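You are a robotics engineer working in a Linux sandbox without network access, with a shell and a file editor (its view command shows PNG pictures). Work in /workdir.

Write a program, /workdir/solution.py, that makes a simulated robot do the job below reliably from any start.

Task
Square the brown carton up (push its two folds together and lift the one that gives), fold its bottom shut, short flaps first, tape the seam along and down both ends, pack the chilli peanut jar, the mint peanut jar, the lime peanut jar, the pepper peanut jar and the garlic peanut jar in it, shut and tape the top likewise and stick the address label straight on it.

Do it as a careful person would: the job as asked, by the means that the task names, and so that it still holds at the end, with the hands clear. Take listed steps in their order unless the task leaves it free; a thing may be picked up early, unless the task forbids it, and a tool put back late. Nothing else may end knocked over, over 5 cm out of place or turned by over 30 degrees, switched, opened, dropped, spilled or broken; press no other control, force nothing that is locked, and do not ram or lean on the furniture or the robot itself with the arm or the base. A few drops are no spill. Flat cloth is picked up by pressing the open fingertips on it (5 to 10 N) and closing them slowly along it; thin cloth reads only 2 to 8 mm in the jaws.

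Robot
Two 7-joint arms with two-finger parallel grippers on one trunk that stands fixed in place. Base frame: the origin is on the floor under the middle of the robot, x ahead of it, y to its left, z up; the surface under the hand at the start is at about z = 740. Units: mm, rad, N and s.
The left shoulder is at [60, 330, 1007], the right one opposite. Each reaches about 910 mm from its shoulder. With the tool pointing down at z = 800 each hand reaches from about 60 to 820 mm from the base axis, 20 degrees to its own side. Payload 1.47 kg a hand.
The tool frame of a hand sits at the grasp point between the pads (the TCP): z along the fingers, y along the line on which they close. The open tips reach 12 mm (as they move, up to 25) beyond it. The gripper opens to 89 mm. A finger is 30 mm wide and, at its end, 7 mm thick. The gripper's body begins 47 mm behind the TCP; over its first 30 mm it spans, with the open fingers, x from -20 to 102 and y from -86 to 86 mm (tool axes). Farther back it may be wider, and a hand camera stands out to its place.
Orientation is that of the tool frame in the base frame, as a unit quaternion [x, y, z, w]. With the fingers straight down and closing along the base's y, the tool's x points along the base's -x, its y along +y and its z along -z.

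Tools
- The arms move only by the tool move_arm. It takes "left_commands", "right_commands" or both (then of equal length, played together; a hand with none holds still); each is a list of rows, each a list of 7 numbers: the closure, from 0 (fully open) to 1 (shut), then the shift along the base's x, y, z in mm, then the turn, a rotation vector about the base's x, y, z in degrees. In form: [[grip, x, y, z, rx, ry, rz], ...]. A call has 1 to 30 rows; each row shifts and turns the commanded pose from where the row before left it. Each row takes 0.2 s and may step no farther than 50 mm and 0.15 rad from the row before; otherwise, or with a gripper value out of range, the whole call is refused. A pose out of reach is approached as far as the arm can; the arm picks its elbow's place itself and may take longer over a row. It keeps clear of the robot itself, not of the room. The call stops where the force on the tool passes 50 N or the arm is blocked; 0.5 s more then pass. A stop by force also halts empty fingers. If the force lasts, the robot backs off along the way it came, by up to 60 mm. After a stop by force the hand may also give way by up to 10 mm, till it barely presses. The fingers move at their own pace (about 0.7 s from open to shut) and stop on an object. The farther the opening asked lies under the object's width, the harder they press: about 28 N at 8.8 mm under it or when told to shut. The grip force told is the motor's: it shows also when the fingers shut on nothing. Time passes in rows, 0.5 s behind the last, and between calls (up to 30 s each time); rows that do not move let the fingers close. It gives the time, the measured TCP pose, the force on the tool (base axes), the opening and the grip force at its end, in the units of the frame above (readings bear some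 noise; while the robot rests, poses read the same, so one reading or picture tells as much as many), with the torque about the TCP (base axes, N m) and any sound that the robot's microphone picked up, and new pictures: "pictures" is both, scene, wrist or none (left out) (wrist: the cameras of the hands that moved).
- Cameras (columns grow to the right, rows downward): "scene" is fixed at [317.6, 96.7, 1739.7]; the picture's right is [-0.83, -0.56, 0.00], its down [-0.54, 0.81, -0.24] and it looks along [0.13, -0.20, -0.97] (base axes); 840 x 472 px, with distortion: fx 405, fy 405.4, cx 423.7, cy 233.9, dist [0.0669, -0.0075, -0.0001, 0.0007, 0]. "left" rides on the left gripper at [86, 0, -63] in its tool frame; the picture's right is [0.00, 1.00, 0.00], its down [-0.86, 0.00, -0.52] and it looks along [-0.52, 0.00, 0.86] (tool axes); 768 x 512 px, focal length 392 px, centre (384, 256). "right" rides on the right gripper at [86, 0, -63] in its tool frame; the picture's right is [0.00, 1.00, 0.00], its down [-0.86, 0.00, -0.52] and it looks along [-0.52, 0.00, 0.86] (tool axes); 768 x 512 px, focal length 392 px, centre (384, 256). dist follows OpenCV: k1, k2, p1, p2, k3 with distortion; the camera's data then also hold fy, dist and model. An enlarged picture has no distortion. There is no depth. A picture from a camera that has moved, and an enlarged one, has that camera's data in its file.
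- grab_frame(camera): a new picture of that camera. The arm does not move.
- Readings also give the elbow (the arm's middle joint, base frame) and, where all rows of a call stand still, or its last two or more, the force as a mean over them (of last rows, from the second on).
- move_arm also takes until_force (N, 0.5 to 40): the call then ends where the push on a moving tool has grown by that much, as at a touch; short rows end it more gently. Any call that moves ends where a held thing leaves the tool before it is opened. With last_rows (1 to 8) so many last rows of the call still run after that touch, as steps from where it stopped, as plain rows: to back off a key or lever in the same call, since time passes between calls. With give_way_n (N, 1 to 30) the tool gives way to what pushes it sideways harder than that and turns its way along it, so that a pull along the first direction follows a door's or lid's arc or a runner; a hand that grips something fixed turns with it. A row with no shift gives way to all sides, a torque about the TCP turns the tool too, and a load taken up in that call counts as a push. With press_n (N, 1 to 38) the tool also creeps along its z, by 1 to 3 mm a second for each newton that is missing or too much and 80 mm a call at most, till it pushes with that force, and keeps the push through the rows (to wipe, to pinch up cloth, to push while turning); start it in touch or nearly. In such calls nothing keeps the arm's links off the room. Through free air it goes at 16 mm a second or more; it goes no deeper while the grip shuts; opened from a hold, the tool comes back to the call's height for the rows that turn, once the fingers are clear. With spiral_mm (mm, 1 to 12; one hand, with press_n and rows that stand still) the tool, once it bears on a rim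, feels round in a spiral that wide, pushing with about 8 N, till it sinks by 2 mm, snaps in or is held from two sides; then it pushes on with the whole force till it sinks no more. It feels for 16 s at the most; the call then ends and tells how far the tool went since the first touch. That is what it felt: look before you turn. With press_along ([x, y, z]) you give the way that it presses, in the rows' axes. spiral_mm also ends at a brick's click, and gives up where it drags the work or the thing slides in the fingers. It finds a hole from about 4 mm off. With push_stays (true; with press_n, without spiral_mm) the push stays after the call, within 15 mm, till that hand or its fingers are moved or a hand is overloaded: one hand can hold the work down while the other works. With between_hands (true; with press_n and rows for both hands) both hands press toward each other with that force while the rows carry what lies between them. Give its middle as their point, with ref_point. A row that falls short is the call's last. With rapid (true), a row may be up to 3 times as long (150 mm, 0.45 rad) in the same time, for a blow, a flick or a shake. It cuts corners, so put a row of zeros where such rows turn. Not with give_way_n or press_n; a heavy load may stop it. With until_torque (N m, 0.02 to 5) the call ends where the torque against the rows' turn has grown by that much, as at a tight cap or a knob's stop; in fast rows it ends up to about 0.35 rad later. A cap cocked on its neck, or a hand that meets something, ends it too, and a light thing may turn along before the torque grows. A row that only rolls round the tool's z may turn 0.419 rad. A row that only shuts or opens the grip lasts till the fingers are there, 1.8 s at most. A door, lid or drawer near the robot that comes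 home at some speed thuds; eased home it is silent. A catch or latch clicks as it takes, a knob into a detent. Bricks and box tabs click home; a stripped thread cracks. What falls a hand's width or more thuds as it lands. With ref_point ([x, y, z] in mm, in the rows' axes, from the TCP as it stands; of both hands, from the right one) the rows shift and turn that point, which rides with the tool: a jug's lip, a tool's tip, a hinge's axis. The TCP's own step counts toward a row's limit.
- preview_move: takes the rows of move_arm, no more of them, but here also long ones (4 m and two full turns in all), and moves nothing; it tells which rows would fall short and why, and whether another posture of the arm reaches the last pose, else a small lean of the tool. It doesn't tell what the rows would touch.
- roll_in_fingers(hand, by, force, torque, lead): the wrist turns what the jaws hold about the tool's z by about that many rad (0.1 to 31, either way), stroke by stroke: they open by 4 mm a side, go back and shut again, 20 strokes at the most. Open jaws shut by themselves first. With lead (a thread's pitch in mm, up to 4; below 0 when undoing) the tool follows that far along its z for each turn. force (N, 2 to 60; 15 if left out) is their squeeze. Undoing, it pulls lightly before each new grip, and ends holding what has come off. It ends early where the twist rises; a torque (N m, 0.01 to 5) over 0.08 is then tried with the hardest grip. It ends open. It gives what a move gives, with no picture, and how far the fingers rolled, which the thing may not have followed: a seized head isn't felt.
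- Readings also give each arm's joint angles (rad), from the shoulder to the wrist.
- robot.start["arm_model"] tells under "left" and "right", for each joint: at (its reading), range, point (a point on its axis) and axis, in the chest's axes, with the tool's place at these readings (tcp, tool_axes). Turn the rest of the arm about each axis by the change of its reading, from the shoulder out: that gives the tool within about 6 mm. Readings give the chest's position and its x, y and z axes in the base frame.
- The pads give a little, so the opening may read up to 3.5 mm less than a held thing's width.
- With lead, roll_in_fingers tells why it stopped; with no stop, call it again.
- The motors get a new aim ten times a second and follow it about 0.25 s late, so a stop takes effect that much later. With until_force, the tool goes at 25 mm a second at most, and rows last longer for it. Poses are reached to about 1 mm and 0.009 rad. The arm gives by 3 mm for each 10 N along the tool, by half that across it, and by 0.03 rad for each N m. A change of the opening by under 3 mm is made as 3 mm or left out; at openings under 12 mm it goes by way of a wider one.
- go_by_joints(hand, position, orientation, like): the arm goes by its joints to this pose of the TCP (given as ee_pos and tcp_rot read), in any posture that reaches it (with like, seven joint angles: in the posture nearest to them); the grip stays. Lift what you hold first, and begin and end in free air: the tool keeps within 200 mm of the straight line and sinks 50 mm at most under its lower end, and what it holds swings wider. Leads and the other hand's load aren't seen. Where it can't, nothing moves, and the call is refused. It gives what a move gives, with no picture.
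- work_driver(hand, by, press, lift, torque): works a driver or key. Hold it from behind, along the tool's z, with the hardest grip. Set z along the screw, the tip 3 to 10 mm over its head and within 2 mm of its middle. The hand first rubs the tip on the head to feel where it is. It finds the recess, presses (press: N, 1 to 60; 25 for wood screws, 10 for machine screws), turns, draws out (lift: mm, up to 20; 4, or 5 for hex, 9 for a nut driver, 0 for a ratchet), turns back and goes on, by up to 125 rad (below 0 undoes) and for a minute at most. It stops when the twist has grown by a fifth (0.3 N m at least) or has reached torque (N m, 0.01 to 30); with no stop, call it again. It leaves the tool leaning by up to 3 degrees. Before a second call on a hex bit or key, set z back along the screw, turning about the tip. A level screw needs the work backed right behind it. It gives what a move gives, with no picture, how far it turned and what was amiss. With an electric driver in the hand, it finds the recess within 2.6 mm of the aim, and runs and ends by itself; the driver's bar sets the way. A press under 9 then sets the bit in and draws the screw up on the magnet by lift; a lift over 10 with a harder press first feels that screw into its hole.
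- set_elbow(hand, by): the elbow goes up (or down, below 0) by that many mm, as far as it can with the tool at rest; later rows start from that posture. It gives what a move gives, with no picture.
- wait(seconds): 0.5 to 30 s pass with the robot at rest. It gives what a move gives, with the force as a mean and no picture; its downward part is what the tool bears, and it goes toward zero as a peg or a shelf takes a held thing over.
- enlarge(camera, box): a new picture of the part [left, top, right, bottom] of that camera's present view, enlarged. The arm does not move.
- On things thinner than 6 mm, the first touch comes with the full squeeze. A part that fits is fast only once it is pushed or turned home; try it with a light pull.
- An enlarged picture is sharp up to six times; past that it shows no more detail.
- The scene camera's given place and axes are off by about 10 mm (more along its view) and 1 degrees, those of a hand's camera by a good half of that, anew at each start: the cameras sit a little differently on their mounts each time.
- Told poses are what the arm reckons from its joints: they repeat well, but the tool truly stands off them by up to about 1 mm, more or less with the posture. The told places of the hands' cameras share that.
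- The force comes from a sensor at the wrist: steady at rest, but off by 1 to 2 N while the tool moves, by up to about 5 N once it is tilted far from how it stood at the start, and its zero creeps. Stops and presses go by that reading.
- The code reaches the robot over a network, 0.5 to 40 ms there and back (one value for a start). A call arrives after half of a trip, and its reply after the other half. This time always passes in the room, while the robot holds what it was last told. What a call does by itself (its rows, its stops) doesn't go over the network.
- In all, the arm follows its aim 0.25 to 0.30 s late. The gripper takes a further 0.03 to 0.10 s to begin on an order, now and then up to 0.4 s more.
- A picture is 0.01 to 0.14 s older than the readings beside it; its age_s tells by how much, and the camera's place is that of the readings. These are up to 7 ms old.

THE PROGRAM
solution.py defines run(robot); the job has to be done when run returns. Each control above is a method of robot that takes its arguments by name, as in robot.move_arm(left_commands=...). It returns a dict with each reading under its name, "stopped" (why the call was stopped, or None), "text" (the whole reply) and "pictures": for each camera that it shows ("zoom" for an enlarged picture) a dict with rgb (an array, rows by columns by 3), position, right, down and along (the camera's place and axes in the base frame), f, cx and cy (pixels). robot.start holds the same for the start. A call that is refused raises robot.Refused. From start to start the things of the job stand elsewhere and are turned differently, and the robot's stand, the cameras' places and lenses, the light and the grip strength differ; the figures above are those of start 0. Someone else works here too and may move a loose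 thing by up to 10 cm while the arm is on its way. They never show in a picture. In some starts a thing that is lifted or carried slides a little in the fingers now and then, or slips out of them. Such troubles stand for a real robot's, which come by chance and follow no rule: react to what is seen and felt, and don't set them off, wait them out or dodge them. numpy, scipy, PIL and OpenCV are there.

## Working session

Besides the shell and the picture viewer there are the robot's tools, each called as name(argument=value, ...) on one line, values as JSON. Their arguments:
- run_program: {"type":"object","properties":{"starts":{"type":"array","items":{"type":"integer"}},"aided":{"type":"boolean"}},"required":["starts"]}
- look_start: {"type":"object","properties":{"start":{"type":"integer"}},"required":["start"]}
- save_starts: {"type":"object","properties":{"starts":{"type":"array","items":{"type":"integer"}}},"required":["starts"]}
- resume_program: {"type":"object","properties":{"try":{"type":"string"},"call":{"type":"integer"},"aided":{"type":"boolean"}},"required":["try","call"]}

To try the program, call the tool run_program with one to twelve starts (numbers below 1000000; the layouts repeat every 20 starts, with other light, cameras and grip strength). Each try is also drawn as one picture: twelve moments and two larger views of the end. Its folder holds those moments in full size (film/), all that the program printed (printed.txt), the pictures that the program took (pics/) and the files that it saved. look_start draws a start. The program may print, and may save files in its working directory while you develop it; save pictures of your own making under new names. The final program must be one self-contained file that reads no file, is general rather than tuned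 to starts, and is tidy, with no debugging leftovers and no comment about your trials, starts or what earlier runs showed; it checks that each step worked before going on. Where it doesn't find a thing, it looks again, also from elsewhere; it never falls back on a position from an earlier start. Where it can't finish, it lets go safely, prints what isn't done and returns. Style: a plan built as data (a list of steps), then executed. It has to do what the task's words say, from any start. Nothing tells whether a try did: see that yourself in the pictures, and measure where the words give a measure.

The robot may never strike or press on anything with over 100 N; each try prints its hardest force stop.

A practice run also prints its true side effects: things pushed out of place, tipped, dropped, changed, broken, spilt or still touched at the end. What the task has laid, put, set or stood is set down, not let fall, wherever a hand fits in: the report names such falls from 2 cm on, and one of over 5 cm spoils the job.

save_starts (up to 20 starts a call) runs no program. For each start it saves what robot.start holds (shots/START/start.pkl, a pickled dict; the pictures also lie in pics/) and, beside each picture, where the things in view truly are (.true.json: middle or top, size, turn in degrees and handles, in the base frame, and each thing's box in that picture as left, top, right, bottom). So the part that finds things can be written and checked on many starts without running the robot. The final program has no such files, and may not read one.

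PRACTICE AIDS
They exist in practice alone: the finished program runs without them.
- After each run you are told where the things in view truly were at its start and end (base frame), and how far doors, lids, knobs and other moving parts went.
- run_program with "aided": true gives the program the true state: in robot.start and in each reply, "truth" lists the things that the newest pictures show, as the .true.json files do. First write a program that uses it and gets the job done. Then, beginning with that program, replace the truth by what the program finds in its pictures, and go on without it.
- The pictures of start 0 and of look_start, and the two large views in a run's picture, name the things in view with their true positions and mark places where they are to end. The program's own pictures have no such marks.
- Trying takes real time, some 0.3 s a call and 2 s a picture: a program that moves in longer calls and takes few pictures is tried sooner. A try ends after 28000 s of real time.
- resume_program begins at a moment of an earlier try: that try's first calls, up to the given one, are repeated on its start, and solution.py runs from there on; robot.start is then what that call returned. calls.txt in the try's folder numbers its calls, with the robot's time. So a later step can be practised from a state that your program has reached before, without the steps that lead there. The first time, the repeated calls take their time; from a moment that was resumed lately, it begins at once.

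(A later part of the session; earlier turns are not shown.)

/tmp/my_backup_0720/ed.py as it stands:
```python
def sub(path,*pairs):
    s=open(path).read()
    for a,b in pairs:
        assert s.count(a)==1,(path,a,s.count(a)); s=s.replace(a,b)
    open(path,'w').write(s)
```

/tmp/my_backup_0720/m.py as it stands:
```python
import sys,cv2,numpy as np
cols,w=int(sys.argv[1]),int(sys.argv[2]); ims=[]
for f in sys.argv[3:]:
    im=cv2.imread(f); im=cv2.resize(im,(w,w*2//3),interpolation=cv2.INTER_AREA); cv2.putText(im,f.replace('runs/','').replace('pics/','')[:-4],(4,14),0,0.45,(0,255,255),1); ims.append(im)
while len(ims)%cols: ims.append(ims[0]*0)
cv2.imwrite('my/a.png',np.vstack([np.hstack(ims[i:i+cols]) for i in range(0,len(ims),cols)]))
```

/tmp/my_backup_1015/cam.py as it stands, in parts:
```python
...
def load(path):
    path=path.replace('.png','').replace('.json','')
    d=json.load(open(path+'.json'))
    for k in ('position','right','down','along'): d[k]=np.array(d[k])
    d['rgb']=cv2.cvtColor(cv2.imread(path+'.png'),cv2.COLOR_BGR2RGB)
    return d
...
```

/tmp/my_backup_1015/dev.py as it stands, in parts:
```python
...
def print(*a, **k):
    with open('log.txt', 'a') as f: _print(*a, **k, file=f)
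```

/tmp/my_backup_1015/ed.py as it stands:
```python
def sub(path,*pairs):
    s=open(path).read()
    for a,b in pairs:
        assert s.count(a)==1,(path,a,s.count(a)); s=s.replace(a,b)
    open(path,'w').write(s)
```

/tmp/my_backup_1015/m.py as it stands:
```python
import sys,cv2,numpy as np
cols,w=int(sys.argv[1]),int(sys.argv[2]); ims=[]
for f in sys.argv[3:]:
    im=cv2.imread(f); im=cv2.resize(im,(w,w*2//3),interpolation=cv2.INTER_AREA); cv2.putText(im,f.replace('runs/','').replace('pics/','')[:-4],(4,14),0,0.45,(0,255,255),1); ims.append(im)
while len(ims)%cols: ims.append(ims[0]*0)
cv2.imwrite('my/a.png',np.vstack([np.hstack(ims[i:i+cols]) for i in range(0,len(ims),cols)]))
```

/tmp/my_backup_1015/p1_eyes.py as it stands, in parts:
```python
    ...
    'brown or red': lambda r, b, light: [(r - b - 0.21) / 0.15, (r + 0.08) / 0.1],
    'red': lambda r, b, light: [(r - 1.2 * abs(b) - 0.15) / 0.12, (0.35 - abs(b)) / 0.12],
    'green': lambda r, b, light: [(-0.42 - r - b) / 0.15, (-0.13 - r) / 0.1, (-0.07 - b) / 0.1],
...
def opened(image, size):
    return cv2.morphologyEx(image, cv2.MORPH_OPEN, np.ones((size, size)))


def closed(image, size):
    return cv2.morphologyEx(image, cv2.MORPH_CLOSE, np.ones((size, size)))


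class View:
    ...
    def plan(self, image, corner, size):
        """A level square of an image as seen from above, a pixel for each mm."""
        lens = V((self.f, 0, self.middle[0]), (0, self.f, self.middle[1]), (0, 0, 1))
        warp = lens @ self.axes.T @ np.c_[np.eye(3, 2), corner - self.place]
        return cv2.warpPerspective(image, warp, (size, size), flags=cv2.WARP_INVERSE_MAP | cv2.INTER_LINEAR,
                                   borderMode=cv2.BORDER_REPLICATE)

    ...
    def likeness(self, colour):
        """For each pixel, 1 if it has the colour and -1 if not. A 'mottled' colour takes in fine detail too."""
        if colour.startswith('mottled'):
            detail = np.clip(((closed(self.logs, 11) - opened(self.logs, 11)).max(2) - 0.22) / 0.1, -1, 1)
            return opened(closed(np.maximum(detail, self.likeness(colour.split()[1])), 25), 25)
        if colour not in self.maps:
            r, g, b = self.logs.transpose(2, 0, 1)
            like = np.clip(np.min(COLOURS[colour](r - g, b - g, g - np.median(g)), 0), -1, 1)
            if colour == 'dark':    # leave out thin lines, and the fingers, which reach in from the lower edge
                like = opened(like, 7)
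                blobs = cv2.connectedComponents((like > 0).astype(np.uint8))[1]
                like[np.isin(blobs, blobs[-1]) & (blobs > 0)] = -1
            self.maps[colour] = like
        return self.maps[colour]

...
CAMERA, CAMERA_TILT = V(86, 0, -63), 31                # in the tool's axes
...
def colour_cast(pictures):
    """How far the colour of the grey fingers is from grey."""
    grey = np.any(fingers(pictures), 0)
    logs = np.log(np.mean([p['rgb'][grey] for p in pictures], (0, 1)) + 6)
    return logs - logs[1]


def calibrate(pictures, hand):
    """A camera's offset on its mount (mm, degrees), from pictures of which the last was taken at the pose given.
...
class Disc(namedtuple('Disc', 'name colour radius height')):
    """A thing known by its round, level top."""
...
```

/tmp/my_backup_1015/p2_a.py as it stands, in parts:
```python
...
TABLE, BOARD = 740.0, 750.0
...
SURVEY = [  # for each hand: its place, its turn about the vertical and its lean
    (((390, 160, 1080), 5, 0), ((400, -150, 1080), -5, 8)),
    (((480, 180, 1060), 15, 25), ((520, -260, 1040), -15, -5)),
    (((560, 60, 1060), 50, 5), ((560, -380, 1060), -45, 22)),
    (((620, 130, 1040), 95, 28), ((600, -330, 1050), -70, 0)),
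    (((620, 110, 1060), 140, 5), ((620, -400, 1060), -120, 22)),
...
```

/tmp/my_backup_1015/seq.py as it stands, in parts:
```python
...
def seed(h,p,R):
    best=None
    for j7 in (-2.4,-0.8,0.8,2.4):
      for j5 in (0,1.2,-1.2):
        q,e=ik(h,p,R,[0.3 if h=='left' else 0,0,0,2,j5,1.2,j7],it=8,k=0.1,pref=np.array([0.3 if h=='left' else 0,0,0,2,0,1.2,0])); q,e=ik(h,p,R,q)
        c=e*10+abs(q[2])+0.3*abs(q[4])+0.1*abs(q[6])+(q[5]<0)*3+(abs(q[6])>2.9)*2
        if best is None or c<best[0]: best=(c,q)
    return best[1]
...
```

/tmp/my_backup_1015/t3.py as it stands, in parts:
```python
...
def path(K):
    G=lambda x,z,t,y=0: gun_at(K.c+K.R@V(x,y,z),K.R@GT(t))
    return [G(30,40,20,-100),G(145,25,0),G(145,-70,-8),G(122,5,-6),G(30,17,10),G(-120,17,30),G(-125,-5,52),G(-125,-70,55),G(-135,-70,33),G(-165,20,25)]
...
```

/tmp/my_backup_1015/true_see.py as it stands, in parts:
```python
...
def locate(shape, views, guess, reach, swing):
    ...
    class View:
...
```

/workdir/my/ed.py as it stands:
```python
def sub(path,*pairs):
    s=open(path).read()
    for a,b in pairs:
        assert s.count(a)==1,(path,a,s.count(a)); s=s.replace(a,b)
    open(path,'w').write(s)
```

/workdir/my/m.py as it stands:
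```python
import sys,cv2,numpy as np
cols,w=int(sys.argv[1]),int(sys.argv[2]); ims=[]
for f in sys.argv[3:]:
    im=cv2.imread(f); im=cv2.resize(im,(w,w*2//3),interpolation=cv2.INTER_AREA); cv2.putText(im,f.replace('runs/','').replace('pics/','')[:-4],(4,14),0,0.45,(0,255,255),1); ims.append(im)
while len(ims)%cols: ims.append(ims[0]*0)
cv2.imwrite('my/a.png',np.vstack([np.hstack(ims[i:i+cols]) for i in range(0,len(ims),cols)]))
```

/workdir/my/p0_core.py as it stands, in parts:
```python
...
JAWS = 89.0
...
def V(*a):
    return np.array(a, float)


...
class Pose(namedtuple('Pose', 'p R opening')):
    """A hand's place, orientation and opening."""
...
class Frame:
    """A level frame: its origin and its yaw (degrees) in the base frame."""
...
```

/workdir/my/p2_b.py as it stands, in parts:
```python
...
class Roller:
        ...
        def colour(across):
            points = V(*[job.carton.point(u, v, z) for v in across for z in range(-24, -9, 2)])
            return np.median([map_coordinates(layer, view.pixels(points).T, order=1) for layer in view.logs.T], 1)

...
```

View /workdir/my/a.png

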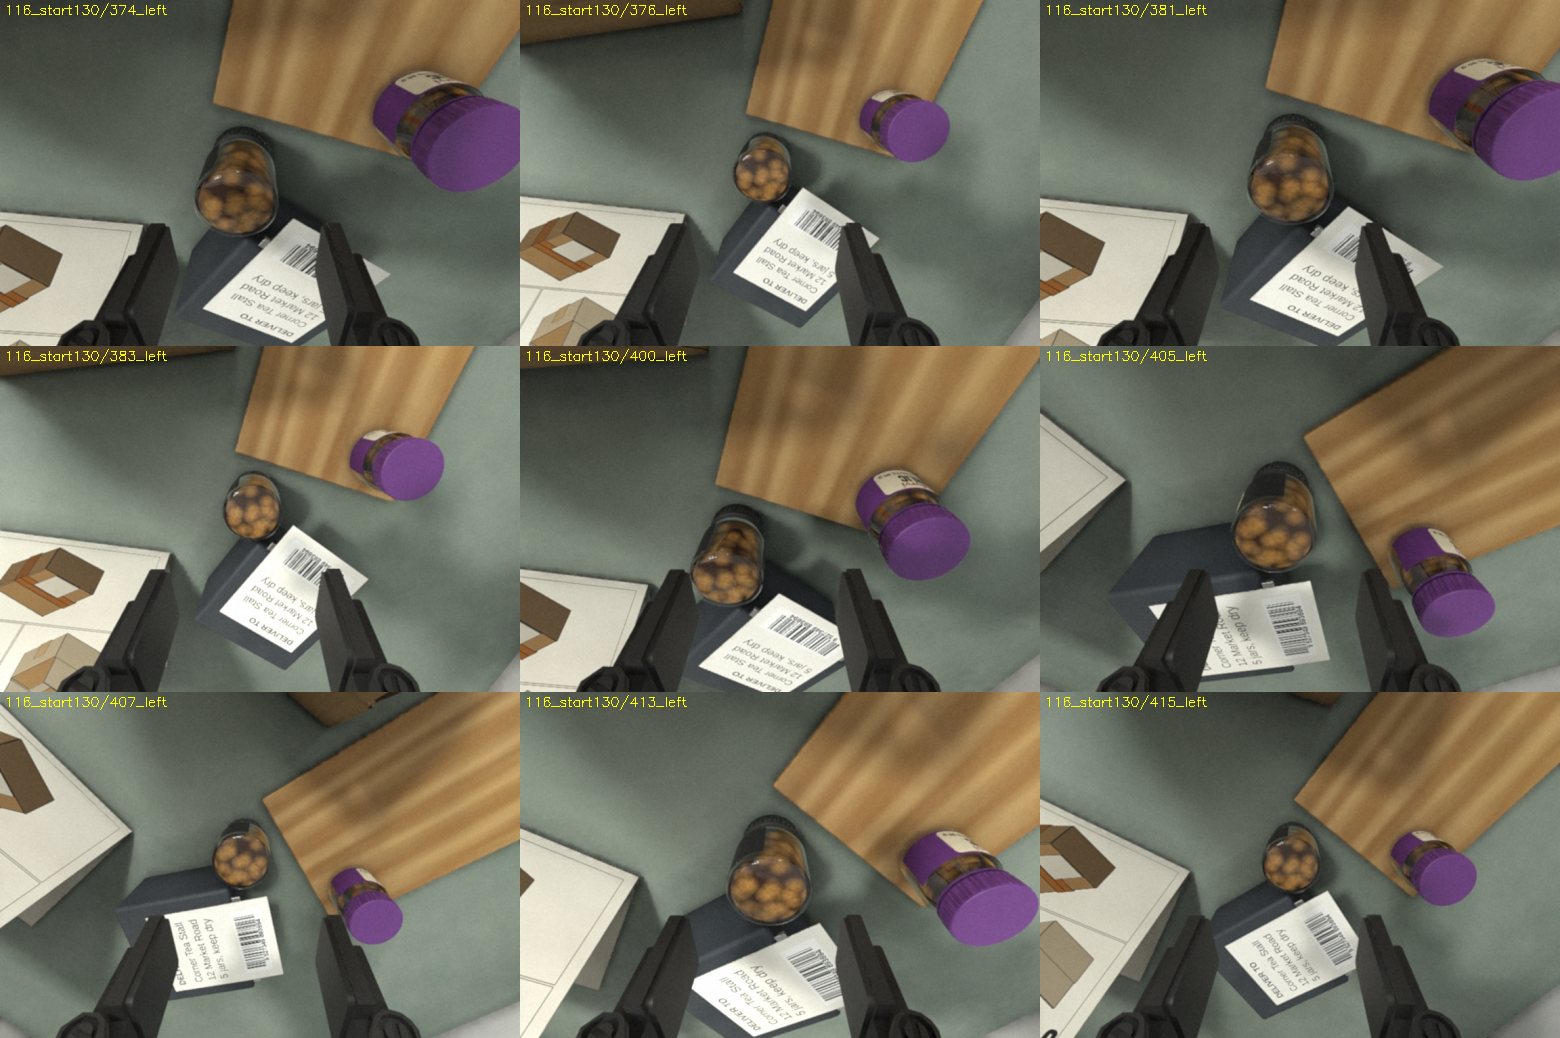

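```bash
cd /workdir; cat /tmp/v.py; cat runs/116_start130/pics/374_left.json; echo; ls runs/116_start130/pics | grep png | tr '\n' ' '; cat my/true_see.py; cat my/dev2.py
```

```text
import sys,pickle,cv2,numpy as np
sys.path.insert(0,'/workdir')
src=open('/workdir/my/p0_core.py').read()+open('/workdir/my/p1_eyes.py').read()+open('/workdir/my/p2_a.py').read()
exec(src)
def load(f):
    d=pickle.load(open(f,'rb')); vs=[]
    for (png,ff,mid,place,axes),cast in zip(d['views'],d.get('casts',[0]*9)):
        rgb=cv2.imdecode(png,1)
        v=View(dict(rgb=rgb,f=ff,cx=mid[0]+.5,cy=mid[1]+.5,position=place,right=axes[:,0],down=axes[:,1],along=axes[:,2]),np.zeros(6),cast); vs.append(v)
    return d,vs
if __name__=='__main__':
    rows=[]
    for f in sys.argv[2:]:
        d,vs=load(f); v=vs[-1]; L=v.likeness(sys.argv[1]); print(d['casts'][0])
        rows.append(np.hstack([v.rgb[...,::-1],cv2.cvtColor(((L+1)*127).astype(np.uint8),cv2.COLOR_GRAY2BGR)]))
        fr=Frame(*d['found'])
        for p in ((0,0,13),(-40,0,13),(130+25,27,26),(130-25,27,26),(130,27+47,26),(130,27-47,26)):
            c,r=v.pixels(fr.point(*p)[None])[0].astype(int)
            if 0<=c<768 and 0<=r<512: l=v.logs[r-2:r+3,c-2:c+3].mean((0,1)); print(p,v.rgb[r,c],'r %.2f b %.2f'%(l[0]-l[1],l[2]-l[1]))
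    cv2.imwrite('/workdir/my/a.png',np.vstack(rows))
{"position": [523.2, 39.6, 942.0], "right": [-0.2114, 0.9774, 0.0011], "down": [0.8377, 0.1806, 0.5153], "along": [0.5034, 0.1099, -0.857], "f": 391.6, "cx": 384.0, "cy": 256.0, "age_s": 0.034}
000_left.png 000_right.png 000_scene.png 003_left.png 003_right.png 004_left.png 004_right.png 006_left.png 006_right.png 007_left.png 007_right.png 008_left.png 008_right.png 017_left.png 018_right.png 019_left.png 020_right.png 044_left.png 045_right.png 049_left.png 050_right.png 051_left.png 052_right.png 115_left.png 116_right.png 123_left.png 124_right.png 144_left.png 149_right.png 159_left.png 162_left.png 198_left.png 210_right.png 214_left.png 215_right.png 216_left.png 217_right.png 223_left.png 224_right.png 240_left.png 241_right.png 257_left.png 258_right.png 265_left.png 266_right.png 273_left.png 274_left.png 281_left.png 282_right.png 290_left.png 295_left.png 296_left.png 302_left.png 303_right.png 312_left.png 316_left.png 317_left.png 323_left.png 324_right.png 333_left.png 337_left.png 338_left.png 347_left.png 350_left.png 352_left.png 354_left.png 357_left.png 360_left.png 365_left.png 367_left.png 369_left.png 374_left.png 376_left.png 381_left.png 383_left.png 400_left.png 405_left.png 407_left.png 413_left.png 415_left.png 417_left.png 419_left.png import pickle
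_Job = Job; _loc = {Shape: Shape.locate, Disc: Disc.locate}
LOG = None; FORCE_RETRY = FORCE_ENDS = False
def true_frame(name, guess):
    T = LOG.truth
    if DRY and not T:
        for c in ('scene', 'left', 'right'): T.update({t['name']: t for t in json.load(open(f'/workdir/shots/{TRY if TRY.isdigit() else TRY.split("start")[1]}/pics/000_{c}.true.json'))['things']})
    z = guess.origin[2]
    if name == 'flat carton': t = T['brown carton']; return Frame((*t['centre'][:2], z), t['yaw'] + 90)
    if name == 'tape gun':
        if DRY and 'red tape gun' not in T: import os; g = eval(os.environ.get('GUN', '411,-552,0')); return Frame((*g[:2], 769), g[2])
        t = T['red tape gun']; return Frame(t['handles'][0], t['yaw'])
    if name == 'address label': t = T[name]; return Frame((*t['centre'][:2], z), guess.yaw + wrap(t['yaw'] + 90 - guess.yaw, 180))
    if name.startswith('fallen'): t = T[name[7:].replace('jar', 'peanut jar')]; print('      truly', {k: v for k, v in t.items() if k not in ('name', 'size', 'box')}); return Frame((*t['centre'][:2], z), guess.yaw)
    if name.endswith('jar'): t = T[name.replace('jar', 'peanut jar')]; return Frame(V(*t['centre']) - (0, 0, 38), guess.yaw)
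    if name == 'carton' and not DRY:
        a, b = T['brown carton'], T['brown carton back wall']
        return Frame((*(V(*a['centre']) + b['centre'])[:2] / 2, z), guess.yaw + wrap(a['yaw'] - guess.yaw, 90))
def locate(shape, views, guess, reach, swing):
    try: true = true_frame(shape.name, guess)
    except KeyError: true = None
    if DRY: return (true if true and LOG.n < 9 else guess), 1
    t = _time.time(); frame, fit = _loc[type(shape)](shape, views, guess, reach, swing)
    print(f'[{LOG.n}] see {shape.name} {frame.origin} {frame.yaw:.1f} fit {fit:.2f} moved {np.linalg.norm(frame.origin - guess.origin):.0f}',
          f'err {true.local(frame.origin)} {frame.yaw - true.yaw:.1f}' if true else '', f'{_time.time() - t:.1f}s')
    pickle.dump(dict(views=[(cv2.imencode('.png', v.rgb)[1], v.f, v.middle, v.place, v.axes) for v in views], casts=[np.log(cv2.GaussianBlur(v.rgb.astype(np.float32), (0, 0), 0.8) + 6)[0, 0] - v.logs[0, 0] for v in views], shape=tuple(shape), guess=(guess.origin, guess.yaw), reach=reach, swing=swing,
                     found=(frame.origin, frame.yaw), true=true and (true.origin, true.yaw)), open(f'see_{LOG.n:03d}_{shape.name.split()[0]}.pkl', 'wb'))
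    return frame, fit
Shape.locate = Disc.locate = locate
if DRY:
    calibrate = lambda *a: np.zeros(6)
    colour_cast = lambda *a: np.zeros(3)
    find_seam = find_long_edges = lambda view, carton, *a: carton
    class View:
        def __init__(s, *a): s.place = V(0, 0, 2000)
class Job(_Job):
    def __init__(s, robot, state=None):
        global LOG
        LOG = Log(robot); _Job.__init__(s, LOG); s.casts = {h: np.zeros(3) for h in HANDS}
        for h in HANDS:
            if s.arms.aim[h].opening < 30: s.arms.aim[h] = s.arms.aim[h].opened(0)
        if state:
            F = lambda v: Frame(v[1], v[2]) if isinstance(v, tuple) and v[0] == 'F' else {k: F(x) for k, x in v.items()} if isinstance(v, dict) else V(*v) if isinstance(v, list) else v
            for k, v in state.items():
                if k == 'aim': s.arms.aim = {h: Pose(V(*p), np.array(R), o) for h, (p, R, o) in v.items()}
                elif k in ('zero', 'holds'): setattr(s.arms, k, F(v))
                else: setattr(s, k, F(v))
def dump(job):
    F = lambda v: ('F', v.origin.tolist(), float(v.yaw)) if isinstance(v, Frame) else {k: F(x) for k, x in v.items()} if isinstance(v, dict) else v.tolist() if isinstance(v, (np.ndarray, np.floating)) else v
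    d = {k: F(v) for k, v in vars(job).items() if k not in ('robot', 'arms')}
    d.update(zero=F(job.arms.zero), holds=job.arms.holds, aim={h: (p.p.tolist(), p.R.tolist(), float(p.opening)) for h, p in job.arms.aim.items()})
    open(f'job_{LOG.n}.txt', 'w').write(repr(d))
def attempt(job, *steps):
    try:
        for f in steps:
            f, *a = f if isinstance(f, tuple) else (f,)
            f(job, *a); print('==', f.__name__, job.robot.n, 't', round(job.arms.reply['time'])); joints(job.arms); dump(job)
    except (Failed, job.robot.Refused) as e:
        print('FAILED', e); show(job.arms); joints(job.arms); peek(job.arms)
def camera_at(target, distance, yaw, pitch, opening=0):
    R = rz(yaw) @ ry(31.15 - pitch) @ DOWN
    return Pose(V(*target) - R @ V(-0.517, 0, 0.856) * distance - R @ V(86, 0, -63), R, opening)
_perform = perform
def perform(job, step):
    try: _perform(job, step)
    except Exception as e:
        print('FAILED', step.goal, '|', e); show(job.arms); joints(job.arms)
        if not DRY:
            for c in ('left', 'right', 'scene'): job.robot.grab_frame(camera=c)
            job.robot.carton()
        raise
    print('==', PLAN.index(step), step.goal, job.robot.n, 't', round(job.arms.reply['time']), *[np.round(job.arms.reply[h + '_joint angles'], 2).tolist() for h in HANDS]); dump(job)
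def resume(robot, state, first, last=99):
    job = Job(robot, state=state)
    try:
        for step in PLAN[first:last + 1]: perform(job, step)
    except (Failed, robot.Refused): pass
import json, time as _time
np.set_printoptions(precision=1, suppress=True, linewidth=200)
KNOWN = ('time:', 'left_', 'right_', 'chest', 'left joints allow', 'right joints allow')
class Log:
    def __init__(s, robot):
        s._r = robot; s.n = 0; s.start = robot.start; s.Refused = robot.Refused; s.truth = {}
        s._take(robot.start)
        if 'arm_model' not in s.start: s.start = dict(s.start, arm_model=ARM_MODEL)
    def _take(s, r):
        s.seen = []
        for t in r.get('truth', []) or []:
            s.truth[t['name']] = t; s.seen.append(t['name'])
    def __getattr__(s, name):
        f = getattr(s._r, name)
        def call(**kw):
            r = f(**kw); s.n += 1; s._take(r)
            with open('states.jsonl', 'a') as fh: fh.write(json.dumps({'n': s.n, 'call': name, **{k: v for k, v in r.items() if k not in ('pictures', 'text')}}) + '\n')
            extra = [l for l in r['text'].split('\n') if l and not l.startswith(KNOWN) and 'so far' not in l]
            if extra and name not in ('enlarge','grab_frame'): print(f'   [{s.n} {name}]', ' | '.join(extra).replace('; the commanded pose is now the measured one','').replace('the force on the tool changed by as much as was asked','touch').split('; the commanded')[0][:300])
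            return r
        return call
    def carton(s):
        T = s.truth; c = T.get('brown carton') if 'brown carton' in s.seen else None
        o = f"   [{s.n}] carton {c['centre']} yaw {c['yaw']} tilt {c['tilt']} " if c else f'   [{s.n}] '
        c = T.get('brown carton inside') if 'brown carton inside' in s.seen else None
        if c: o += f"in {c['top']} "
        for n in sorted(s.seen, key=lambda n: n.split()[::-1]):
            t = T[n]
            if 'now' in t:
                w = n.split()[2:]
                o += ' ' + w[0][0].upper() + {'wall': 'w', 'top': 't', 'bottom': 'b'}[w[1]] + f"={t['now']:.0f}"
        print(o.replace('.0',''))
_print = print
def print(*a, **k):
    with open('log.txt', 'a') as f: _print(*a, **k, file=f)
DRY = 'DRY' in globals()
def show(arms, tag='', hs=HANDS, K=None):
    R = np.eye(3) if K is None else K.R
    print(f'[{arms.robot.n}]', tag, *[f"{h[0]} p{arms.place(h) if K is None else K.local(arms.place(h))} F{arms.force(h)@R} w{arms.opening(h)}" for h in hs])
def peek(arms, cam='scene'):
    arms.robot.grab_frame(camera=cam); arms.robot.carton()
def joints(arms):
    print('   q', *[np.round(arms.reply[h + '_joint angles'], 2).tolist() for h in HANDS])
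ARM_MODEL = {'left': {'at': [0.4105, -0.53023, 0.03246, 2.07851, 0.01588, 1.59296, -2.70317], 'range': [[-3.05433, 3.05433], [-2.02458, 2.05949], [-3.05433, 3.05433], [-0.05236, 3.15905], [-3.05433, 3.05433], [-1.65806, 3.10669], [-3.05433, 3.05433]], 'point': [[60.0, 330.0, 0.0], [60.0, 330.0, 0.0], [-75.9, 389.1, 252.8], [-35.0, 369.5, 279.3], [272.8, 223.6, 364.4], [272.8, 223.6, 364.4], [341.6, 191.3, 267.4]], 'axis': [[0.0, 0.0, -1.0], [0.3991, 0.9169, 0.0], [0.4637, -0.2018, -0.8627], [0.4246, 0.9052, 0.0164], [-0.905, 0.4249, -0.0223], [0.425, 0.9052, 0.0007], [-0.0004, -0.0005, 1.0]], 'slides': [False, False, False, False, False, False, False], 'tcp': [341.7, 191.4, 117.6], 'tool_axes': [[-1.0, 0.0004, -0.0004], [0.0004, 1.0, 0.0005], [0.0004, 0.0005, -1.0]]}, 'right': {'at': [0.78959, -0.27681, -0.13142, 2.03802, -0.03613, 1.37864, -2.47139], 'range': [[-3.05433, 3.05433], [-2.02458, 2.05949], [-3.05433, 3.05433], [-0.05236, 3.15905], [-3.05433, 3.05433], [-1.65806, 3.10669], [-3.05433, 3.05433]], 'point': [[60.0, -330.0, 0.0], [60.0, -330.0, 0.0], [3.6, -386.9, 281.8], [43.7, -356.2, 296.1], [320.6, -140.4, 306.6], [320.6, -140.4, 306.6], [380.1, -93.2, 209.6]], 'axis': [[0.0, 0.0, 1.0], [-0.7101, 0.7041, 0.0], [-0.1925, -0.1941, 0.9619], [-0.6151, 0.7876, 0.0358], [0.7693, 0.6096, -0.1912], [-0.621, 0.7838, 0.0004], [-0.0004, 0.0002, -1.0]], 'slides': [False, False, False, False, False, False, False], 'tcp': [380.1, -93.2, 59.8], 'tool_axes': [[-1.0, 0.0003, 0.0004], [0.0003, 1.0, 0.0002], [-0.0004, 0.0002, -1.0]]}}
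def snap(job, tag, K):
    if DRY: return
    job.robot.grab_frame(camera='right'); show(job.arms, tag, K=K); t = job.robot.truth['address label']; print('    ', K.local(t['centre']), round(t['yaw'] - K.yaw + 90, 1), {k: v for k, v in t.items() if k not in ('name','centre','size','yaw','box')})
```

```bash
cd /workdir; cat > /tmp/ud.py <<'EOF'
import sys,json,glob,cv2,numpy as np
from PIL import Image
DRY=False
src=''.join(open(f'/workdir/my/{n}.py').read() for n in ('p0_core','p1_eyes','p2_a','p2_b','p2_c'))
exec(src)
def pic(f):
    d=json.load(open(f[:-4]+'.json')); d={k:(np.array(v) if isinstance(v,list) else v) for k,v in d.items()}; d['rgb']=np.array(Image.open(f).convert('RGB')); return d
def setup(run):
    ps=[pic(f'/workdir/runs/{run}/pics/{n:03d}_left.png') for n in (3,4,6,7,8)]
    p,yaw,lean=SURVEY[-1][0]
    last=ps[-1]
    # tool pose from camera
    A=np.stack([last[k] for k in ('right','down','along')],1)
    T=np.array([[0,1,0],[-.856,0,-.517],[-.517,0,.856]]).T
    R=A@T.T
    m=calibrate(ps,Pose(last['position']-R@CAMERA,R,JAWS)); return m,colour_cast(ps)
if __name__=='__main__':
    run='116_start130'; m,c=setup(run)
    for n in (347,350,352,354,357,360,365,367,369,374,376,381,383,400,405,407,413,415,417,419):
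        v=View(pic(f'/workdir/runs/{run}/pics/{n}_left.png'),m,c)
        o=f'{n} '
        for r,h in ((25.5,74),(26,72),(24.5,76)):
            d=Disc('x','brown',r,h); f,fit=d.locate([v],Frame((520,120,TABLE),0),180,0)
            o+=f' | {f.origin[:2]} {fit:.2f}'
        print(o)
EOF
python3 /tmp/ud.py;  python3 my/m.py 3 520 runs/116_start130/pics/{347,350,352,354,357,360,365,367,369}_left.png
```

```text
   mount [6.12, -3.52, -0.87, -0.23, -0.01, 0.26] 398 [ 0.  -0.2  0.1  0.1]
347  | [616.  58.] 0.45 | [618.  56.] 0.45 | [614.  60.] 0.48
350  | [617.  56.] 0.61 | [618.  55.] 0.60 | [617.  55.] 0.58
352  | [616.  55.] 0.60 | [618.  55.] 0.62 | [617.  55.] 0.61
354  | [620.  55.] 0.66 | [620.  54.] 0.67 | [619.  53.] 0.69
357  | [618.  54.] 0.65 | [619.  54.] 0.65 | [618.  53.] 0.67
360  | [502. 218.] 0.27 | [501. 216.] 0.26 | [545. 109.] 0.30
365  | [621.  49.] 0.57 | [621.  49.] 0.54 | [621.  49.] 0.61
367  | [621.  49.] 0.58 | [621.  50.] 0.54 | [621.  49.] 0.62
369  | [619.  50.] 0.61 | [620.  47.] 0.61 | [619.  50.] 0.64
374  | [616.  52.] 0.63 | [617.  52.] 0.62 | [616.  52.] 0.64
376  | [618.  51.] 0.61 | [619.  52.] 0.57 | [618.  51.] 0.68
381  | [616.  52.] 0.62 | [618.  52.] 0.61 | [616.  52.] 0.63
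383  | [619.  51.] 0.61 | [618.  51.] 0.59 | [618.  50.] 0.69
400  | [621.  50.] 0.57 | [623.  51.] 0.55 | [617.  51.] 0.56
405  | [621.  49.] 0.57 | [622.  50.] 0.59 | [619.  48.] 0.61
407  | [620.  51.] 0.55 | [620.  52.] 0.55 | [620.  47.] 0.58
413  | [621.  49.] 0.60 | [622.  50.] 0.59 | [619.  48.] 0.64
415  | [620.  48.] 0.60 | [620.  48.] 0.58 | [619.  47.] 0.63
417  | [620.  51.] 0.59 | [620.  48.] 0.57 | [619.  47.] 0.65
419  | [620.  46.] 0.66 | [620.  46.] 0.68 | [621.  46.] 0.64
```

View /workdir/my/a.png

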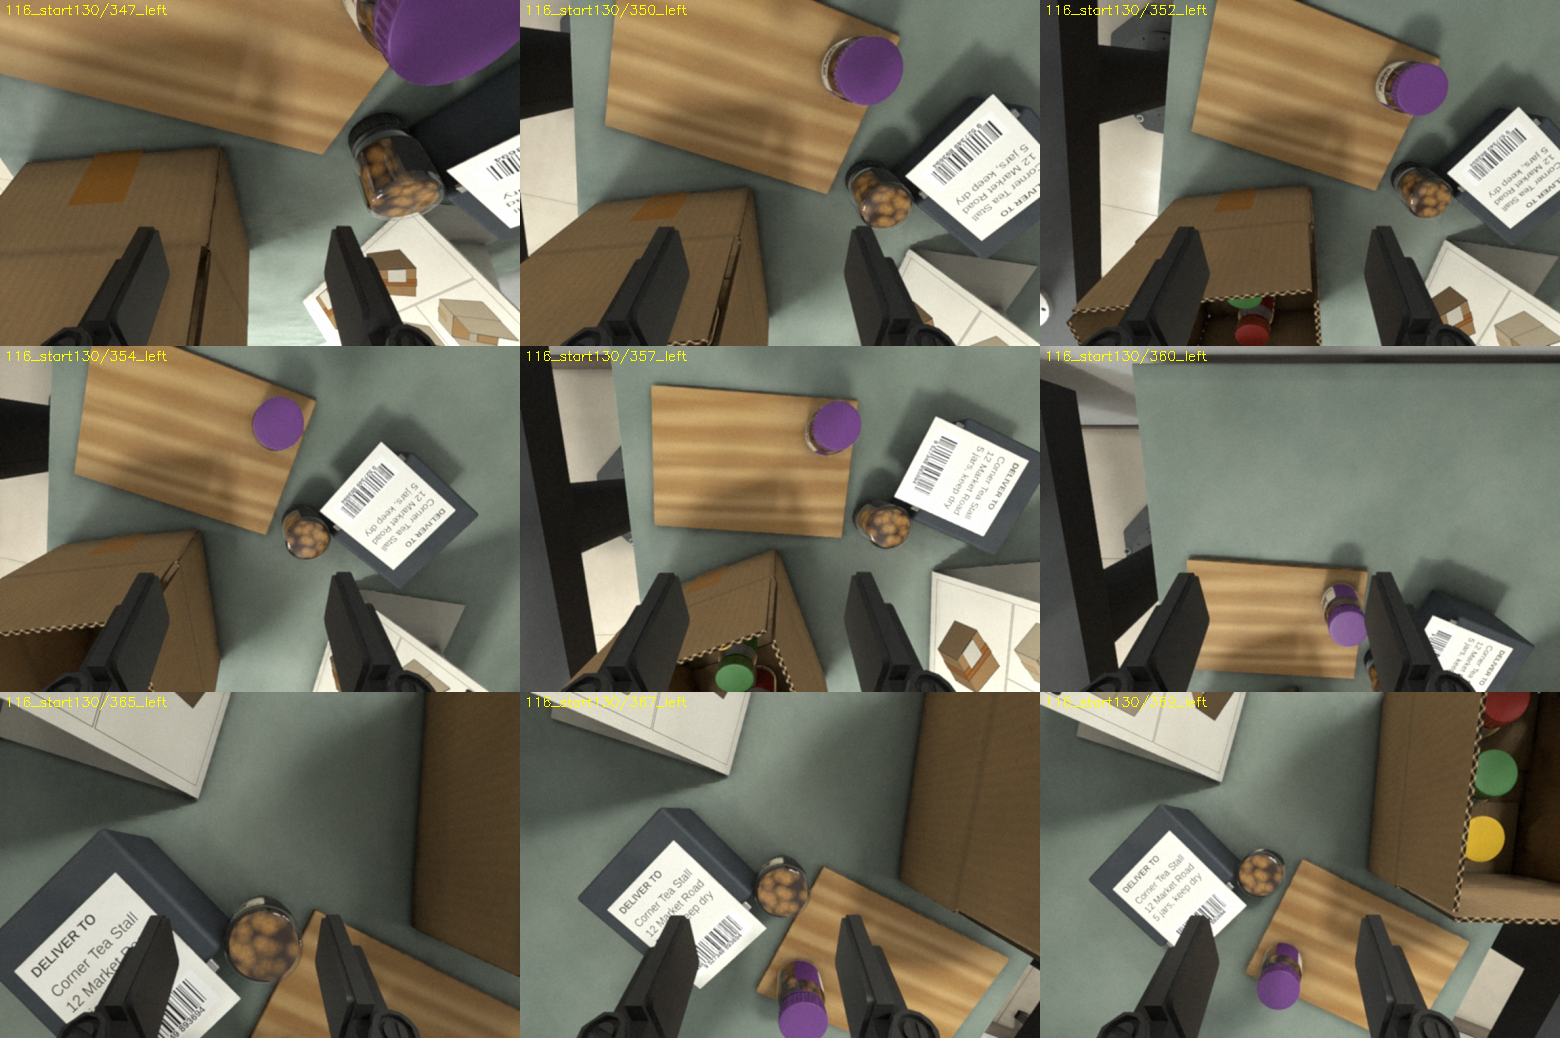

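```bash
cd /workdir; python3 - <<'EOF'
exec(open('/workdir/my/ed.py').read())
sub('/workdir/my/p1_eyes.py',("return opened(closed(np.maximum(detail, self.likeness(colour.split()[1])), 25), 25)","return opened(closed(np.max([detail, *map(self.likeness, colour.split()[1:])], 0), 25), 25)"))
EOF
cat > /tmp/ud2.py <<'EOF'
import sys; sys.path.insert(0,'/tmp')
from ud import *
import pickle,random
run='116_start130'; m,c=setup(run)
Ds=[Disc('x',col,24.5,76) for col in ('brown','mottled')]
for n in (347,350,352,354,357,360,365,367,369,374,376,381,383,400,405,407,413,415,417,419):
    v=View(pic(f'/workdir/runs/{run}/pics/{n}_left.png'),m,c)
    print(n,*[f'| {f.origin[:2]} {fit:.2f}' for f,fit in (d.locate([v],Frame((520,120,TABLE),0),180,0) for d in Ds)])
def load(f):
    d=pickle.load(open(f,'rb')); vs=[]
    for (png,ff,mid,place,axes),cast in zip(d['views'],d.get('casts',[0]*9)):
        vs.append(View(dict(rgb=cv2.imdecode(png,1),f=ff,cx=mid[0]+.5,cy=mid[1]+.5,position=place,right=axes[:,0],down=axes[:,1],along=axes[:,2]),np.zeros(6),cast))
    return d,vs
fs=sorted(glob.glob('/workdir/runs/*/see_*_fallen.pkl')); print(len(fs))
g=sorted(glob.glob('/workdir/runs/*/see_[23]*_chilli.pkl')); random.seed(0); random.shuffle(g)
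for name,F in (('fallen',fs),('lids',g[:80])):
    R=[]
    for f in F:
        d,vs=load(f); R.append([max(D.locate(vs[-1:],Frame((490,180,z),0),200,0)[1] for z in (TABLE,BOARD)) for D in Ds])
        if R[-1][1]>0.42: print(f,R[-1])
    R=np.array(R); print(name,np.percentile(R,[50,90,100],axis=0).round(2).T)
EOF
time python3 /tmp/ud2.py
```

```text
   mount [6.12, -3.52, -0.87, -0.23, -0.01, 0.26] 398 [ 0.  -0.2  0.1  0.1]
347 | [614.  60.] 0.48 | [614.  60.] 0.48
350 | [617.  55.] 0.58 | [617.  56.] 0.56
352 | [617.  55.] 0.61 | [617.  55.] 0.61
354 | [619.  53.] 0.69 | [619.  53.] 0.69
357 | [618.  53.] 0.67 | [618.  53.] 0.67
360 | [545. 109.] 0.30 | [698.  61.] 0.35
365 | [621.  49.] 0.61 | [527.  82.] 0.34
367 | [621.  49.] 0.62 | [621.  49.] 0.62
369 | [619.  50.] 0.64 | [619.  50.] 0.64
374 | [616.  52.] 0.64 | [616.  53.] 0.33
376 | [618.  51.] 0.68 | [618.  51.] 0.68
381 | [616.  52.] 0.63 | [616.  52.] 0.34
383 | [618.  50.] 0.69 | [618.  50.] 0.69
400 | [617.  51.] 0.56 | [617.  51.] 0.56
405 | [619.  48.] 0.61 | [619.  48.] 0.31
407 | [620.  47.] 0.58 | [620.  47.] 0.57
413 | [619.  48.] 0.64 | [619.  48.] 0.41
415 | [619.  47.] 0.63 | [619.  47.] 0.63
417 | [619.  47.] 0.65 | [619.  47.] 0.65
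419 | [621.  46.] 0.64 | [621.  46.] 0.64
55
/workdir/runs/076_start45/see_029_fallen.pkl [np.float32(0.88296926), np.float32(0.49113703)]
/workdir/runs/076_start45/see_033_fallen.pkl [np.float32(0.835809), np.float32(0.5708693)]
/workdir/runs/076_start45/see_056_fallen.pkl [np.float32(0.40146595), np.float32(0.5596082)]
/workdir/runs/076_start45/see_060_fallen.pkl [np.float32(0.3267591), np.float32(0.56119233)]
/workdir/runs/076_start45/see_073_fallen.pkl [np.float32(0.2917483), np.float32(0.5002997)]
/workdir/runs/076_start45/see_143_fallen.pkl [np.float32(0.8498588), np.float32(0.43107086)]
/workdir/runs/076_start45/see_237_fallen.pkl [np.float32(0.27445474), np.float32(0.48617363)]
/workdir/runs/076_start45/see_239_fallen.pkl [np.float32(0.32628796), np.float32(0.58779234)]
/workdir/runs/076_start45/see_241_fallen.pkl [np.float32(0.33748463), np.float32(0.5335947)]
/workdir/runs/076_start45/see_255_fallen.pkl [np.float32(0.31519634), np.float32(0.49761888)]
/workdir/runs/076_start45/see_257_fallen.pkl [np.float32(0.33580002), np.float32(0.55232525)]
/workdir/runs/076_start45/see_259_fallen.pkl [np.float32(0.27644342), np.float32(0.54204607)]
/workdir/runs/076_start45/see_323_fallen.pkl [np.float32(0.2752899), np.float32(0.4848715)]
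/workdir/runs/077_start42/see_016_fallen.pkl [np.float32(0.30092707), np.float32(0.42837834)]
/workdir/runs/078_start42/see_016_fallen.pkl [np.float32(0.285672), np.float32(0.42751545)]
/workdir/runs/078_start42/see_020_fallen.pkl [np.float32(0.25808004), np.float32(0.42518577)]
/workdir/runs/078_start42/see_022_fallen.pkl [np.float32(0.2086801), np.float32(0.5238871)]
/workdir/runs/109_start208/see_046_fallen.pkl [np.float32(0.2730188), np.float32(0.5017819)]
/workdir/runs/109_start208/see_074_fallen.pkl [np.float32(0.27256396), np.float32(0.4546751)]
/workdir/runs/111_start208/see_026_fallen.pkl [np.float32(0.30457464), np.float32(0.49848226)]
/workdir/runs/113_start208/see_061_fallen.pkl [np.float32(0.31495708), np.float32(0.42336166)]
/workdir/runs/113_start208/see_115_fallen.pkl [np.float32(0.2886622), np.float32(0.4871498)]
fallen [[0.3  0.61 0.88]
 [0.37 0.54 0.59]]
/workdir/runs/071_start37/see_202_chilli.pkl [np.float32(0.56945735), np.float32(0.4248934)]
/workdir/runs/071_start35/see_202_chilli.pkl [np.float32(0.7684736), np.float32(0.42171755)]
/workdir/runs/079_start25/see_211_chilli.pkl [np.float32(0.8039563), np.float32(0.4265966)]
/workdir/runs/079_start25/see_212_chilli.pkl [np.float32(0.803493), np.float32(0.42265707)]
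/workdir/runs/079_start28/see_243_chilli.pkl [np.float32(0.7570599), np.float32(0.4265028)]
lids [[0.76 0.82 0.84]
 [0.31 0.41 0.43]]
real	0m55.748s
user	0m57.195s
sys	0m0.772s
```

```bash
cd /workdir; python3 - <<'EOF'
exec(open('/workdir/my/ed.py').read())
sub('/workdir/my/p1_eyes.py',("return opened(closed(np.max([detail, *map(self.likeness, colour.split()[1:])], 0), 25), 25)","return opened(closed(np.maximum(detail, self.likeness(colour.split()[1])), 25), 25)"),
("    'red': lambda","    'peanut': lambda r, b, light: [(r - b - 0.21) / 0.15, (r + 0.08) / 0.1, (0.67 - r) / 0.1, (r + b + 0.75) / 0.15],\n    'red': lambda"))
EOF
cat > /tmp/ud3.py <<'EOF'
import sys; sys.path.insert(0,'/tmp')
from ud import *
import pickle,random
run='116_start130'; m,c=setup(run)
def stat(v,p):
    pl=v.plan(v.logs,V(*p)-(20,20,0),41); y,x=np.mgrid[-20:21,-20:21]; l=pl[np.hypot(x,y)<19]
    r,b=l[:,0]-l[:,1],l[:,2]-l[:,1]
    return np.percentile(r,[10,50,90]).round(2),np.percentile(b,[10,50,90]).round(2),np.percentile(r+b,[10,50,90]).round(2)
for n in (354,357,365,374,376):
    v=View(pic(f'/workdir/runs/{run}/pics/{n}_left.png'),m,c); print(n,*stat(v,(619,51,816)))
def load(f):
    d=pickle.load(open(f,'rb')); vs=[]
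    for (png,ff,mid,place,axes),cast in zip(d['views'],d.get('casts',[0]*9)):
        vs.append(View(dict(rgb=cv2.imdecode(png,1),f=ff,cx=mid[0]+.5,cy=mid[1]+.5,position=place,right=axes[:,0],down=axes[:,1],along=axes[:,2]),np.zeros(6),cast))
    return d,vs
for nm in ('lime','chilli'):
    seen=set()
    for f in sorted(glob.glob(f'/workdir/runs/0[789]*/see_[23]*_{nm}.pkl')):
        k=f.split('/')[3].split('_')[1]
        if k in seen: continue
        seen.add(k); d,vs=load(f); print(nm,k,*stat(vs[-1],d['found'][0]+(0,0,76)))
EOF
python3 /tmp/ud3.py | head -70; sed -i "s/('brown','mottled')/('brown','peanut')/" /tmp/ud2.py; python3 /tmp/ud2.py
```

```text
   mount [6.12, -3.52, -0.87, -0.23, -0.01, 0.26] 398 [ 0.  -0.2  0.1  0.1]
354 [0.14 0.22 0.25] [-0.34 -0.25 -0.06] [-0.1  -0.03  0.08]
357 [0.15 0.24 0.28] [-0.42 -0.3  -0.06] [-0.14 -0.06  0.08]
365 [0.17 0.23 0.26] [-0.38 -0.26 -0.08] [-0.12 -0.03  0.09]
374 [0.22 0.26 0.29] [-0.47 -0.34 -0.18] [-0.18 -0.09  0.07]
376 [0.17 0.26 0.29] [-0.45 -0.34 -0.09] [-0.17 -0.08  0.08]
lime start32 [0.2  0.2  0.21] [-1.3  -1.27 -1.25] [-1.09 -1.07 -1.05]
lime start33 [0.23 0.24 0.24] [-1.42 -1.39 -1.37] [-1.18 -1.15 -1.13]
lime start35 [0.19 0.19 0.19] [-1.33 -1.3  -1.28] [-1.14 -1.11 -1.09]
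lime start37 [0.18 0.19 0.19] [-1.4  -1.36 -1.34] [-1.22 -1.18 -1.16]
lime start38 [0.19 0.19 0.19] [-1.28 -1.25 -1.23] [-1.09 -1.06 -1.04]
lime start40 [0.23 0.23 0.23] [-1.59 -1.46 -1.38] [-1.36 -1.23 -1.15]
lime start41 [0.2  0.2  0.21] [-1.57 -1.46 -1.39] [-1.37 -1.25 -1.19]
lime start42 [0.23 0.24 0.25] [-1.65 -1.54 -1.47] [-1.4  -1.31 -1.24]
lime start44 [0.21 0.21 0.22] [-1.46 -1.38 -1.32] [-1.25 -1.17 -1.11]
lime start46 [0.19 0.19 0.19] [-1.33 -1.29 -1.27] [-1.14 -1.1  -1.08]
lime start47 [0.18 0.19 0.19] [-1.6  -1.5  -1.43] [-1.42 -1.32 -1.24]
lime start48 [0.19 0.2  0.2 ] [-1.25 -1.21 -1.18] [-1.05 -1.01 -0.99]
lime start11 [0.15 0.16 0.16] [-1.24 -1.21 -1.16] [-1.08 -1.05 -1.  ]
lime start14 [0.19 0.2  0.2 ] [-1.27 -1.25 -1.23] [-1.07 -1.05 -1.03]
lime start16 [0.17 0.18 0.18] [-1.27 -1.21 -1.17] [-1.09 -1.04 -0.99]
lime start30 [0.17 0.17 0.18] [-1.32 -1.28 -1.24] [-1.14 -1.11 -1.07]
lime start43 [0.19 0.2  0.2 ] [-1.27 -1.22 -1.15] [-1.07 -1.02 -0.95]
lime start45 [0.16 0.17 0.17] [-1.26 -1.21 -1.18] [-1.09 -1.05 -1.01]
lime start50 [0.19 0.19 0.2 ] [-1.28 -1.24 -1.2 ] [-1.09 -1.04 -1.  ]
lime start9 [0.14 0.15 0.15] [-1.24 -1.2  -1.16] [-1.09 -1.05 -1.02]
lime start22 [0.16 0.17 0.18] [-1.26 -1.23 -1.2 ] [-1.09 -1.06 -1.04]
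lime start24 [0.1  0.11 0.12] [-1.24 -1.17 -1.12] [-1.12 -1.06 -1.02]
lime start25 [0.18 0.19 0.19] [-1.2  -1.16 -1.12] [-1.02 -0.97 -0.94]
lime start26 [0.17 0.18 0.19] [-1.2  -1.16 -1.12] [-1.02 -0.99 -0.94]
lime start28 [0.17 0.17 0.18] [-1.37 -1.33 -1.29] [-1.2  -1.16 -1.11]
lime start29 [0.18 0.19 0.19] [-1.09 -1.07 -1.05] [-0.9  -0.88 -0.86]
lime start34 [0.18 0.19 0.19] [-1.3  -1.27 -1.26] [-1.11 -1.09 -1.07]
lime start19 [0.17 0.17 0.18] [-1.28 -1.23 -1.18] [-1.1  -1.05 -1.01]
lime start21 [0.18 0.18 0.19] [-1.29 -1.25 -1.22] [-1.11 -1.07 -1.03]
lime start23 [0.18 0.19 0.19] [-1.3  -1.25 -1.2 ] [-1.12 -1.06 -1.01]
lime start31 [0.17 0.18 0.19] [-1.19 -1.15 -1.12] [-1.01 -0.97 -0.93]
lime start49 [0.18 0.19 0.19] [-1.28 -1.24 -1.2 ] [-1.09 -1.05 -1.02]
lime start15 [0.15 0.18 0.18] [-1.25 -1.22 -1.19] [-1.07 -1.05 -1.02]
lime start208 [0.17 0.18 0.18] [-1.29 -1.24 -1.2 ] [-1.11 -1.06 -1.02]
lime start236 [0.12 0.13 0.14] [-1.12 -1.1  -1.07] [-0.99 -0.97 -0.94]
lime start237 [0.17 0.18 0.18] [-1.19 -1.14 -1.1 ] [-1.02 -0.97 -0.93]
lime start255 [0.21 0.21 0.21] [-1.29 -1.26 -1.22] [-1.08 -1.05 -1.01]
lime start256 [0.18 0.18 0.19] [-1.22 -1.18 -1.14] [-1.04 -0.99 -0.95]
lime start6 [0.18 0.19 0.2 ] [-1.24 -1.21 -1.18] [-1.05 -1.02 -0.99]
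chilli start32 [0.88 0.98 1.01] [-0.19 -0.16 -0.11] [0.77 0.81 0.85]
chilli start33 [1.02 1.06 1.09] [-0.24 -0.21 -0.16] [0.82 0.85 0.89]
chilli start35 [1.14 1.17 1.2 ] [-0.13 -0.12 -0.1 ] [1.03 1.06 1.08]
chilli start37 [1.13 1.14 1.16] [-0.21 -0.2  -0.18] [0.93 0.95 0.97]
chilli start38 [0.9  0.94 0.98] [-0.2  -0.16 -0.12] [0.72 0.78 0.83]
chilli start40 [0.67 0.77 0.87] [-0.11 -0.1  -0.08] [0.59 0.68 0.76]
chilli start41 [0.6  0.72 0.83] [-0.1  -0.09 -0.07] [0.53 0.63 0.72]
chilli start42 [0.67 0.78 0.88] [-0.13 -0.12 -0.1 ] [0.56 0.66 0.75]
chilli start44 [0.64 0.76 0.86] [-0.05 -0.03 -0.01] [0.63 0.73 0.81]
chilli start46 [1.1  1.13 1.16] [-0.16 -0.15 -0.13] [0.95 0.98 1.01]
chilli start47 [0.62 0.74 0.84] [-0.09 -0.07 -0.05] [0.57 0.67 0.75]
chilli start48 [1.13 1.16 1.21] [-0.21 -0.18 -0.16] [0.95 0.98 1.01]
chilli start11 [0.64 0.77 0.88] [-0.04 -0.01  0.01] [0.65 0.75 0.84]
chilli start14 [0.94 0.97 1.  ] [-0.2  -0.16 -0.13] [0.76 0.81 0.85]
chilli start16 [1.09 1.14 1.19] [-0.17 -0.13 -0.1 ] [0.96 1.01 1.06]
chilli start30 [0.89 0.95 0.99] [-0.1  -0.08 -0.06] [0.82 0.87 0.9 ]
chilli start43 [0.87 0.95 1.  ] [-0.19 -0.14 -0.09] [0.74 0.8  0.86]
chilli start45 [1.07 1.12 1.16] [-0.16 -0.13 -0.1 ] [0.94 0.99 1.03]
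chilli start50 [0.55 0.65 0.77] [-0.06 -0.05 -0.03] [0.51 0.61 0.71]
chilli start9 [1.06 1.1  1.14] [-0.15 -0.13 -0.11] [0.94 0.97 1.01]
chilli start22 [0.6  0.73 0.83] [-0.05 -0.03 -0.02] [0.59 0.7  0.78]
chilli start24 [0.57 0.7  0.81] [-0.06 -0.04 -0.03] [0.54 0.66 0.75]
chilli start25 [1.1  1.13 1.17] [-0.15 -0.13 -0.11] [0.97 1.   1.03]
chilli start26 [0.87 0.95 1.  ] [-0.2  -0.15 -0.09] [0.73 0.8  0.86]
chilli start28 [1.16 1.18 1.21] [-0.18 -0.16 -0.13] [1.   1.03 1.06]
   mount [6.12, -3.52, -0.87, -0.23, -0.01, 0.26] 398 [ 0.  -0.2  0.1  0.1]
347 | [614.  60.] 0.48 | [614.  60.] 0.48
350 | [617.  55.] 0.58 | [617.  55.] 0.58
352 | [617.  55.] 0.61 | [617.  55.] 0.61
354 | [619.  53.] 0.69 | [619.  53.] 0.69
357 | [618.  53.] 0.67 | [618.  53.] 0.67
360 | [545. 109.] 0.30 | [545. 109.] 0.30
365 | [621.  49.] 0.61 | [621.  49.] 0.61
367 | [621.  49.] 0.62 | [621.  49.] 0.62
369 | [619.  50.] 0.64 | [619.  50.] 0.64
374 | [616.  52.] 0.64 | [616.  52.] 0.64
376 | [618.  51.] 0.68 | [618.  51.] 0.68
381 | [616.  52.] 0.63 | [616.  52.] 0.63
383 | [618.  50.] 0.69 | [618.  50.] 0.69
400 | [617.  51.] 0.56 | [617.  51.] 0.56
405 | [619.  48.] 0.61 | [619.  48.] 0.61
407 | [620.  47.] 0.58 | [620.  47.] 0.58
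413 | [619.  48.] 0.64 | [619.  48.] 0.64
415 | [619.  47.] 0.63 | [619.  47.] 0.63
417 | [619.  47.] 0.65 | [619.  47.] 0.65
419 | [621.  46.] 0.64 | [621.  46.] 0.64
55
/workdir/runs/076_start45/see_029_fallen.pkl [np.float32(0.88296926), np.float32(0.4379945)]
/workdir/runs/076_start45/see_033_fallen.pkl [np.float32(0.835809), np.float32(0.835809)]
/workdir/runs/076_start45/see_053_fallen.pkl [np.float32(0.85296685), np.float32(0.43364304)]
/workdir/runs/076_start45/see_143_fallen.pkl [np.float32(0.8498588), np.float32(0.4214216)]
fallen [[0.3  0.61 0.88]
 [0.3  0.4  0.84]]
/workdir/runs/084_start19/see_219_chilli.pkl [np.float32(0.7569821), np.float32(0.43245062)]
lids [[0.76 0.82 0.84]
 [0.31 0.37 0.43]]
```

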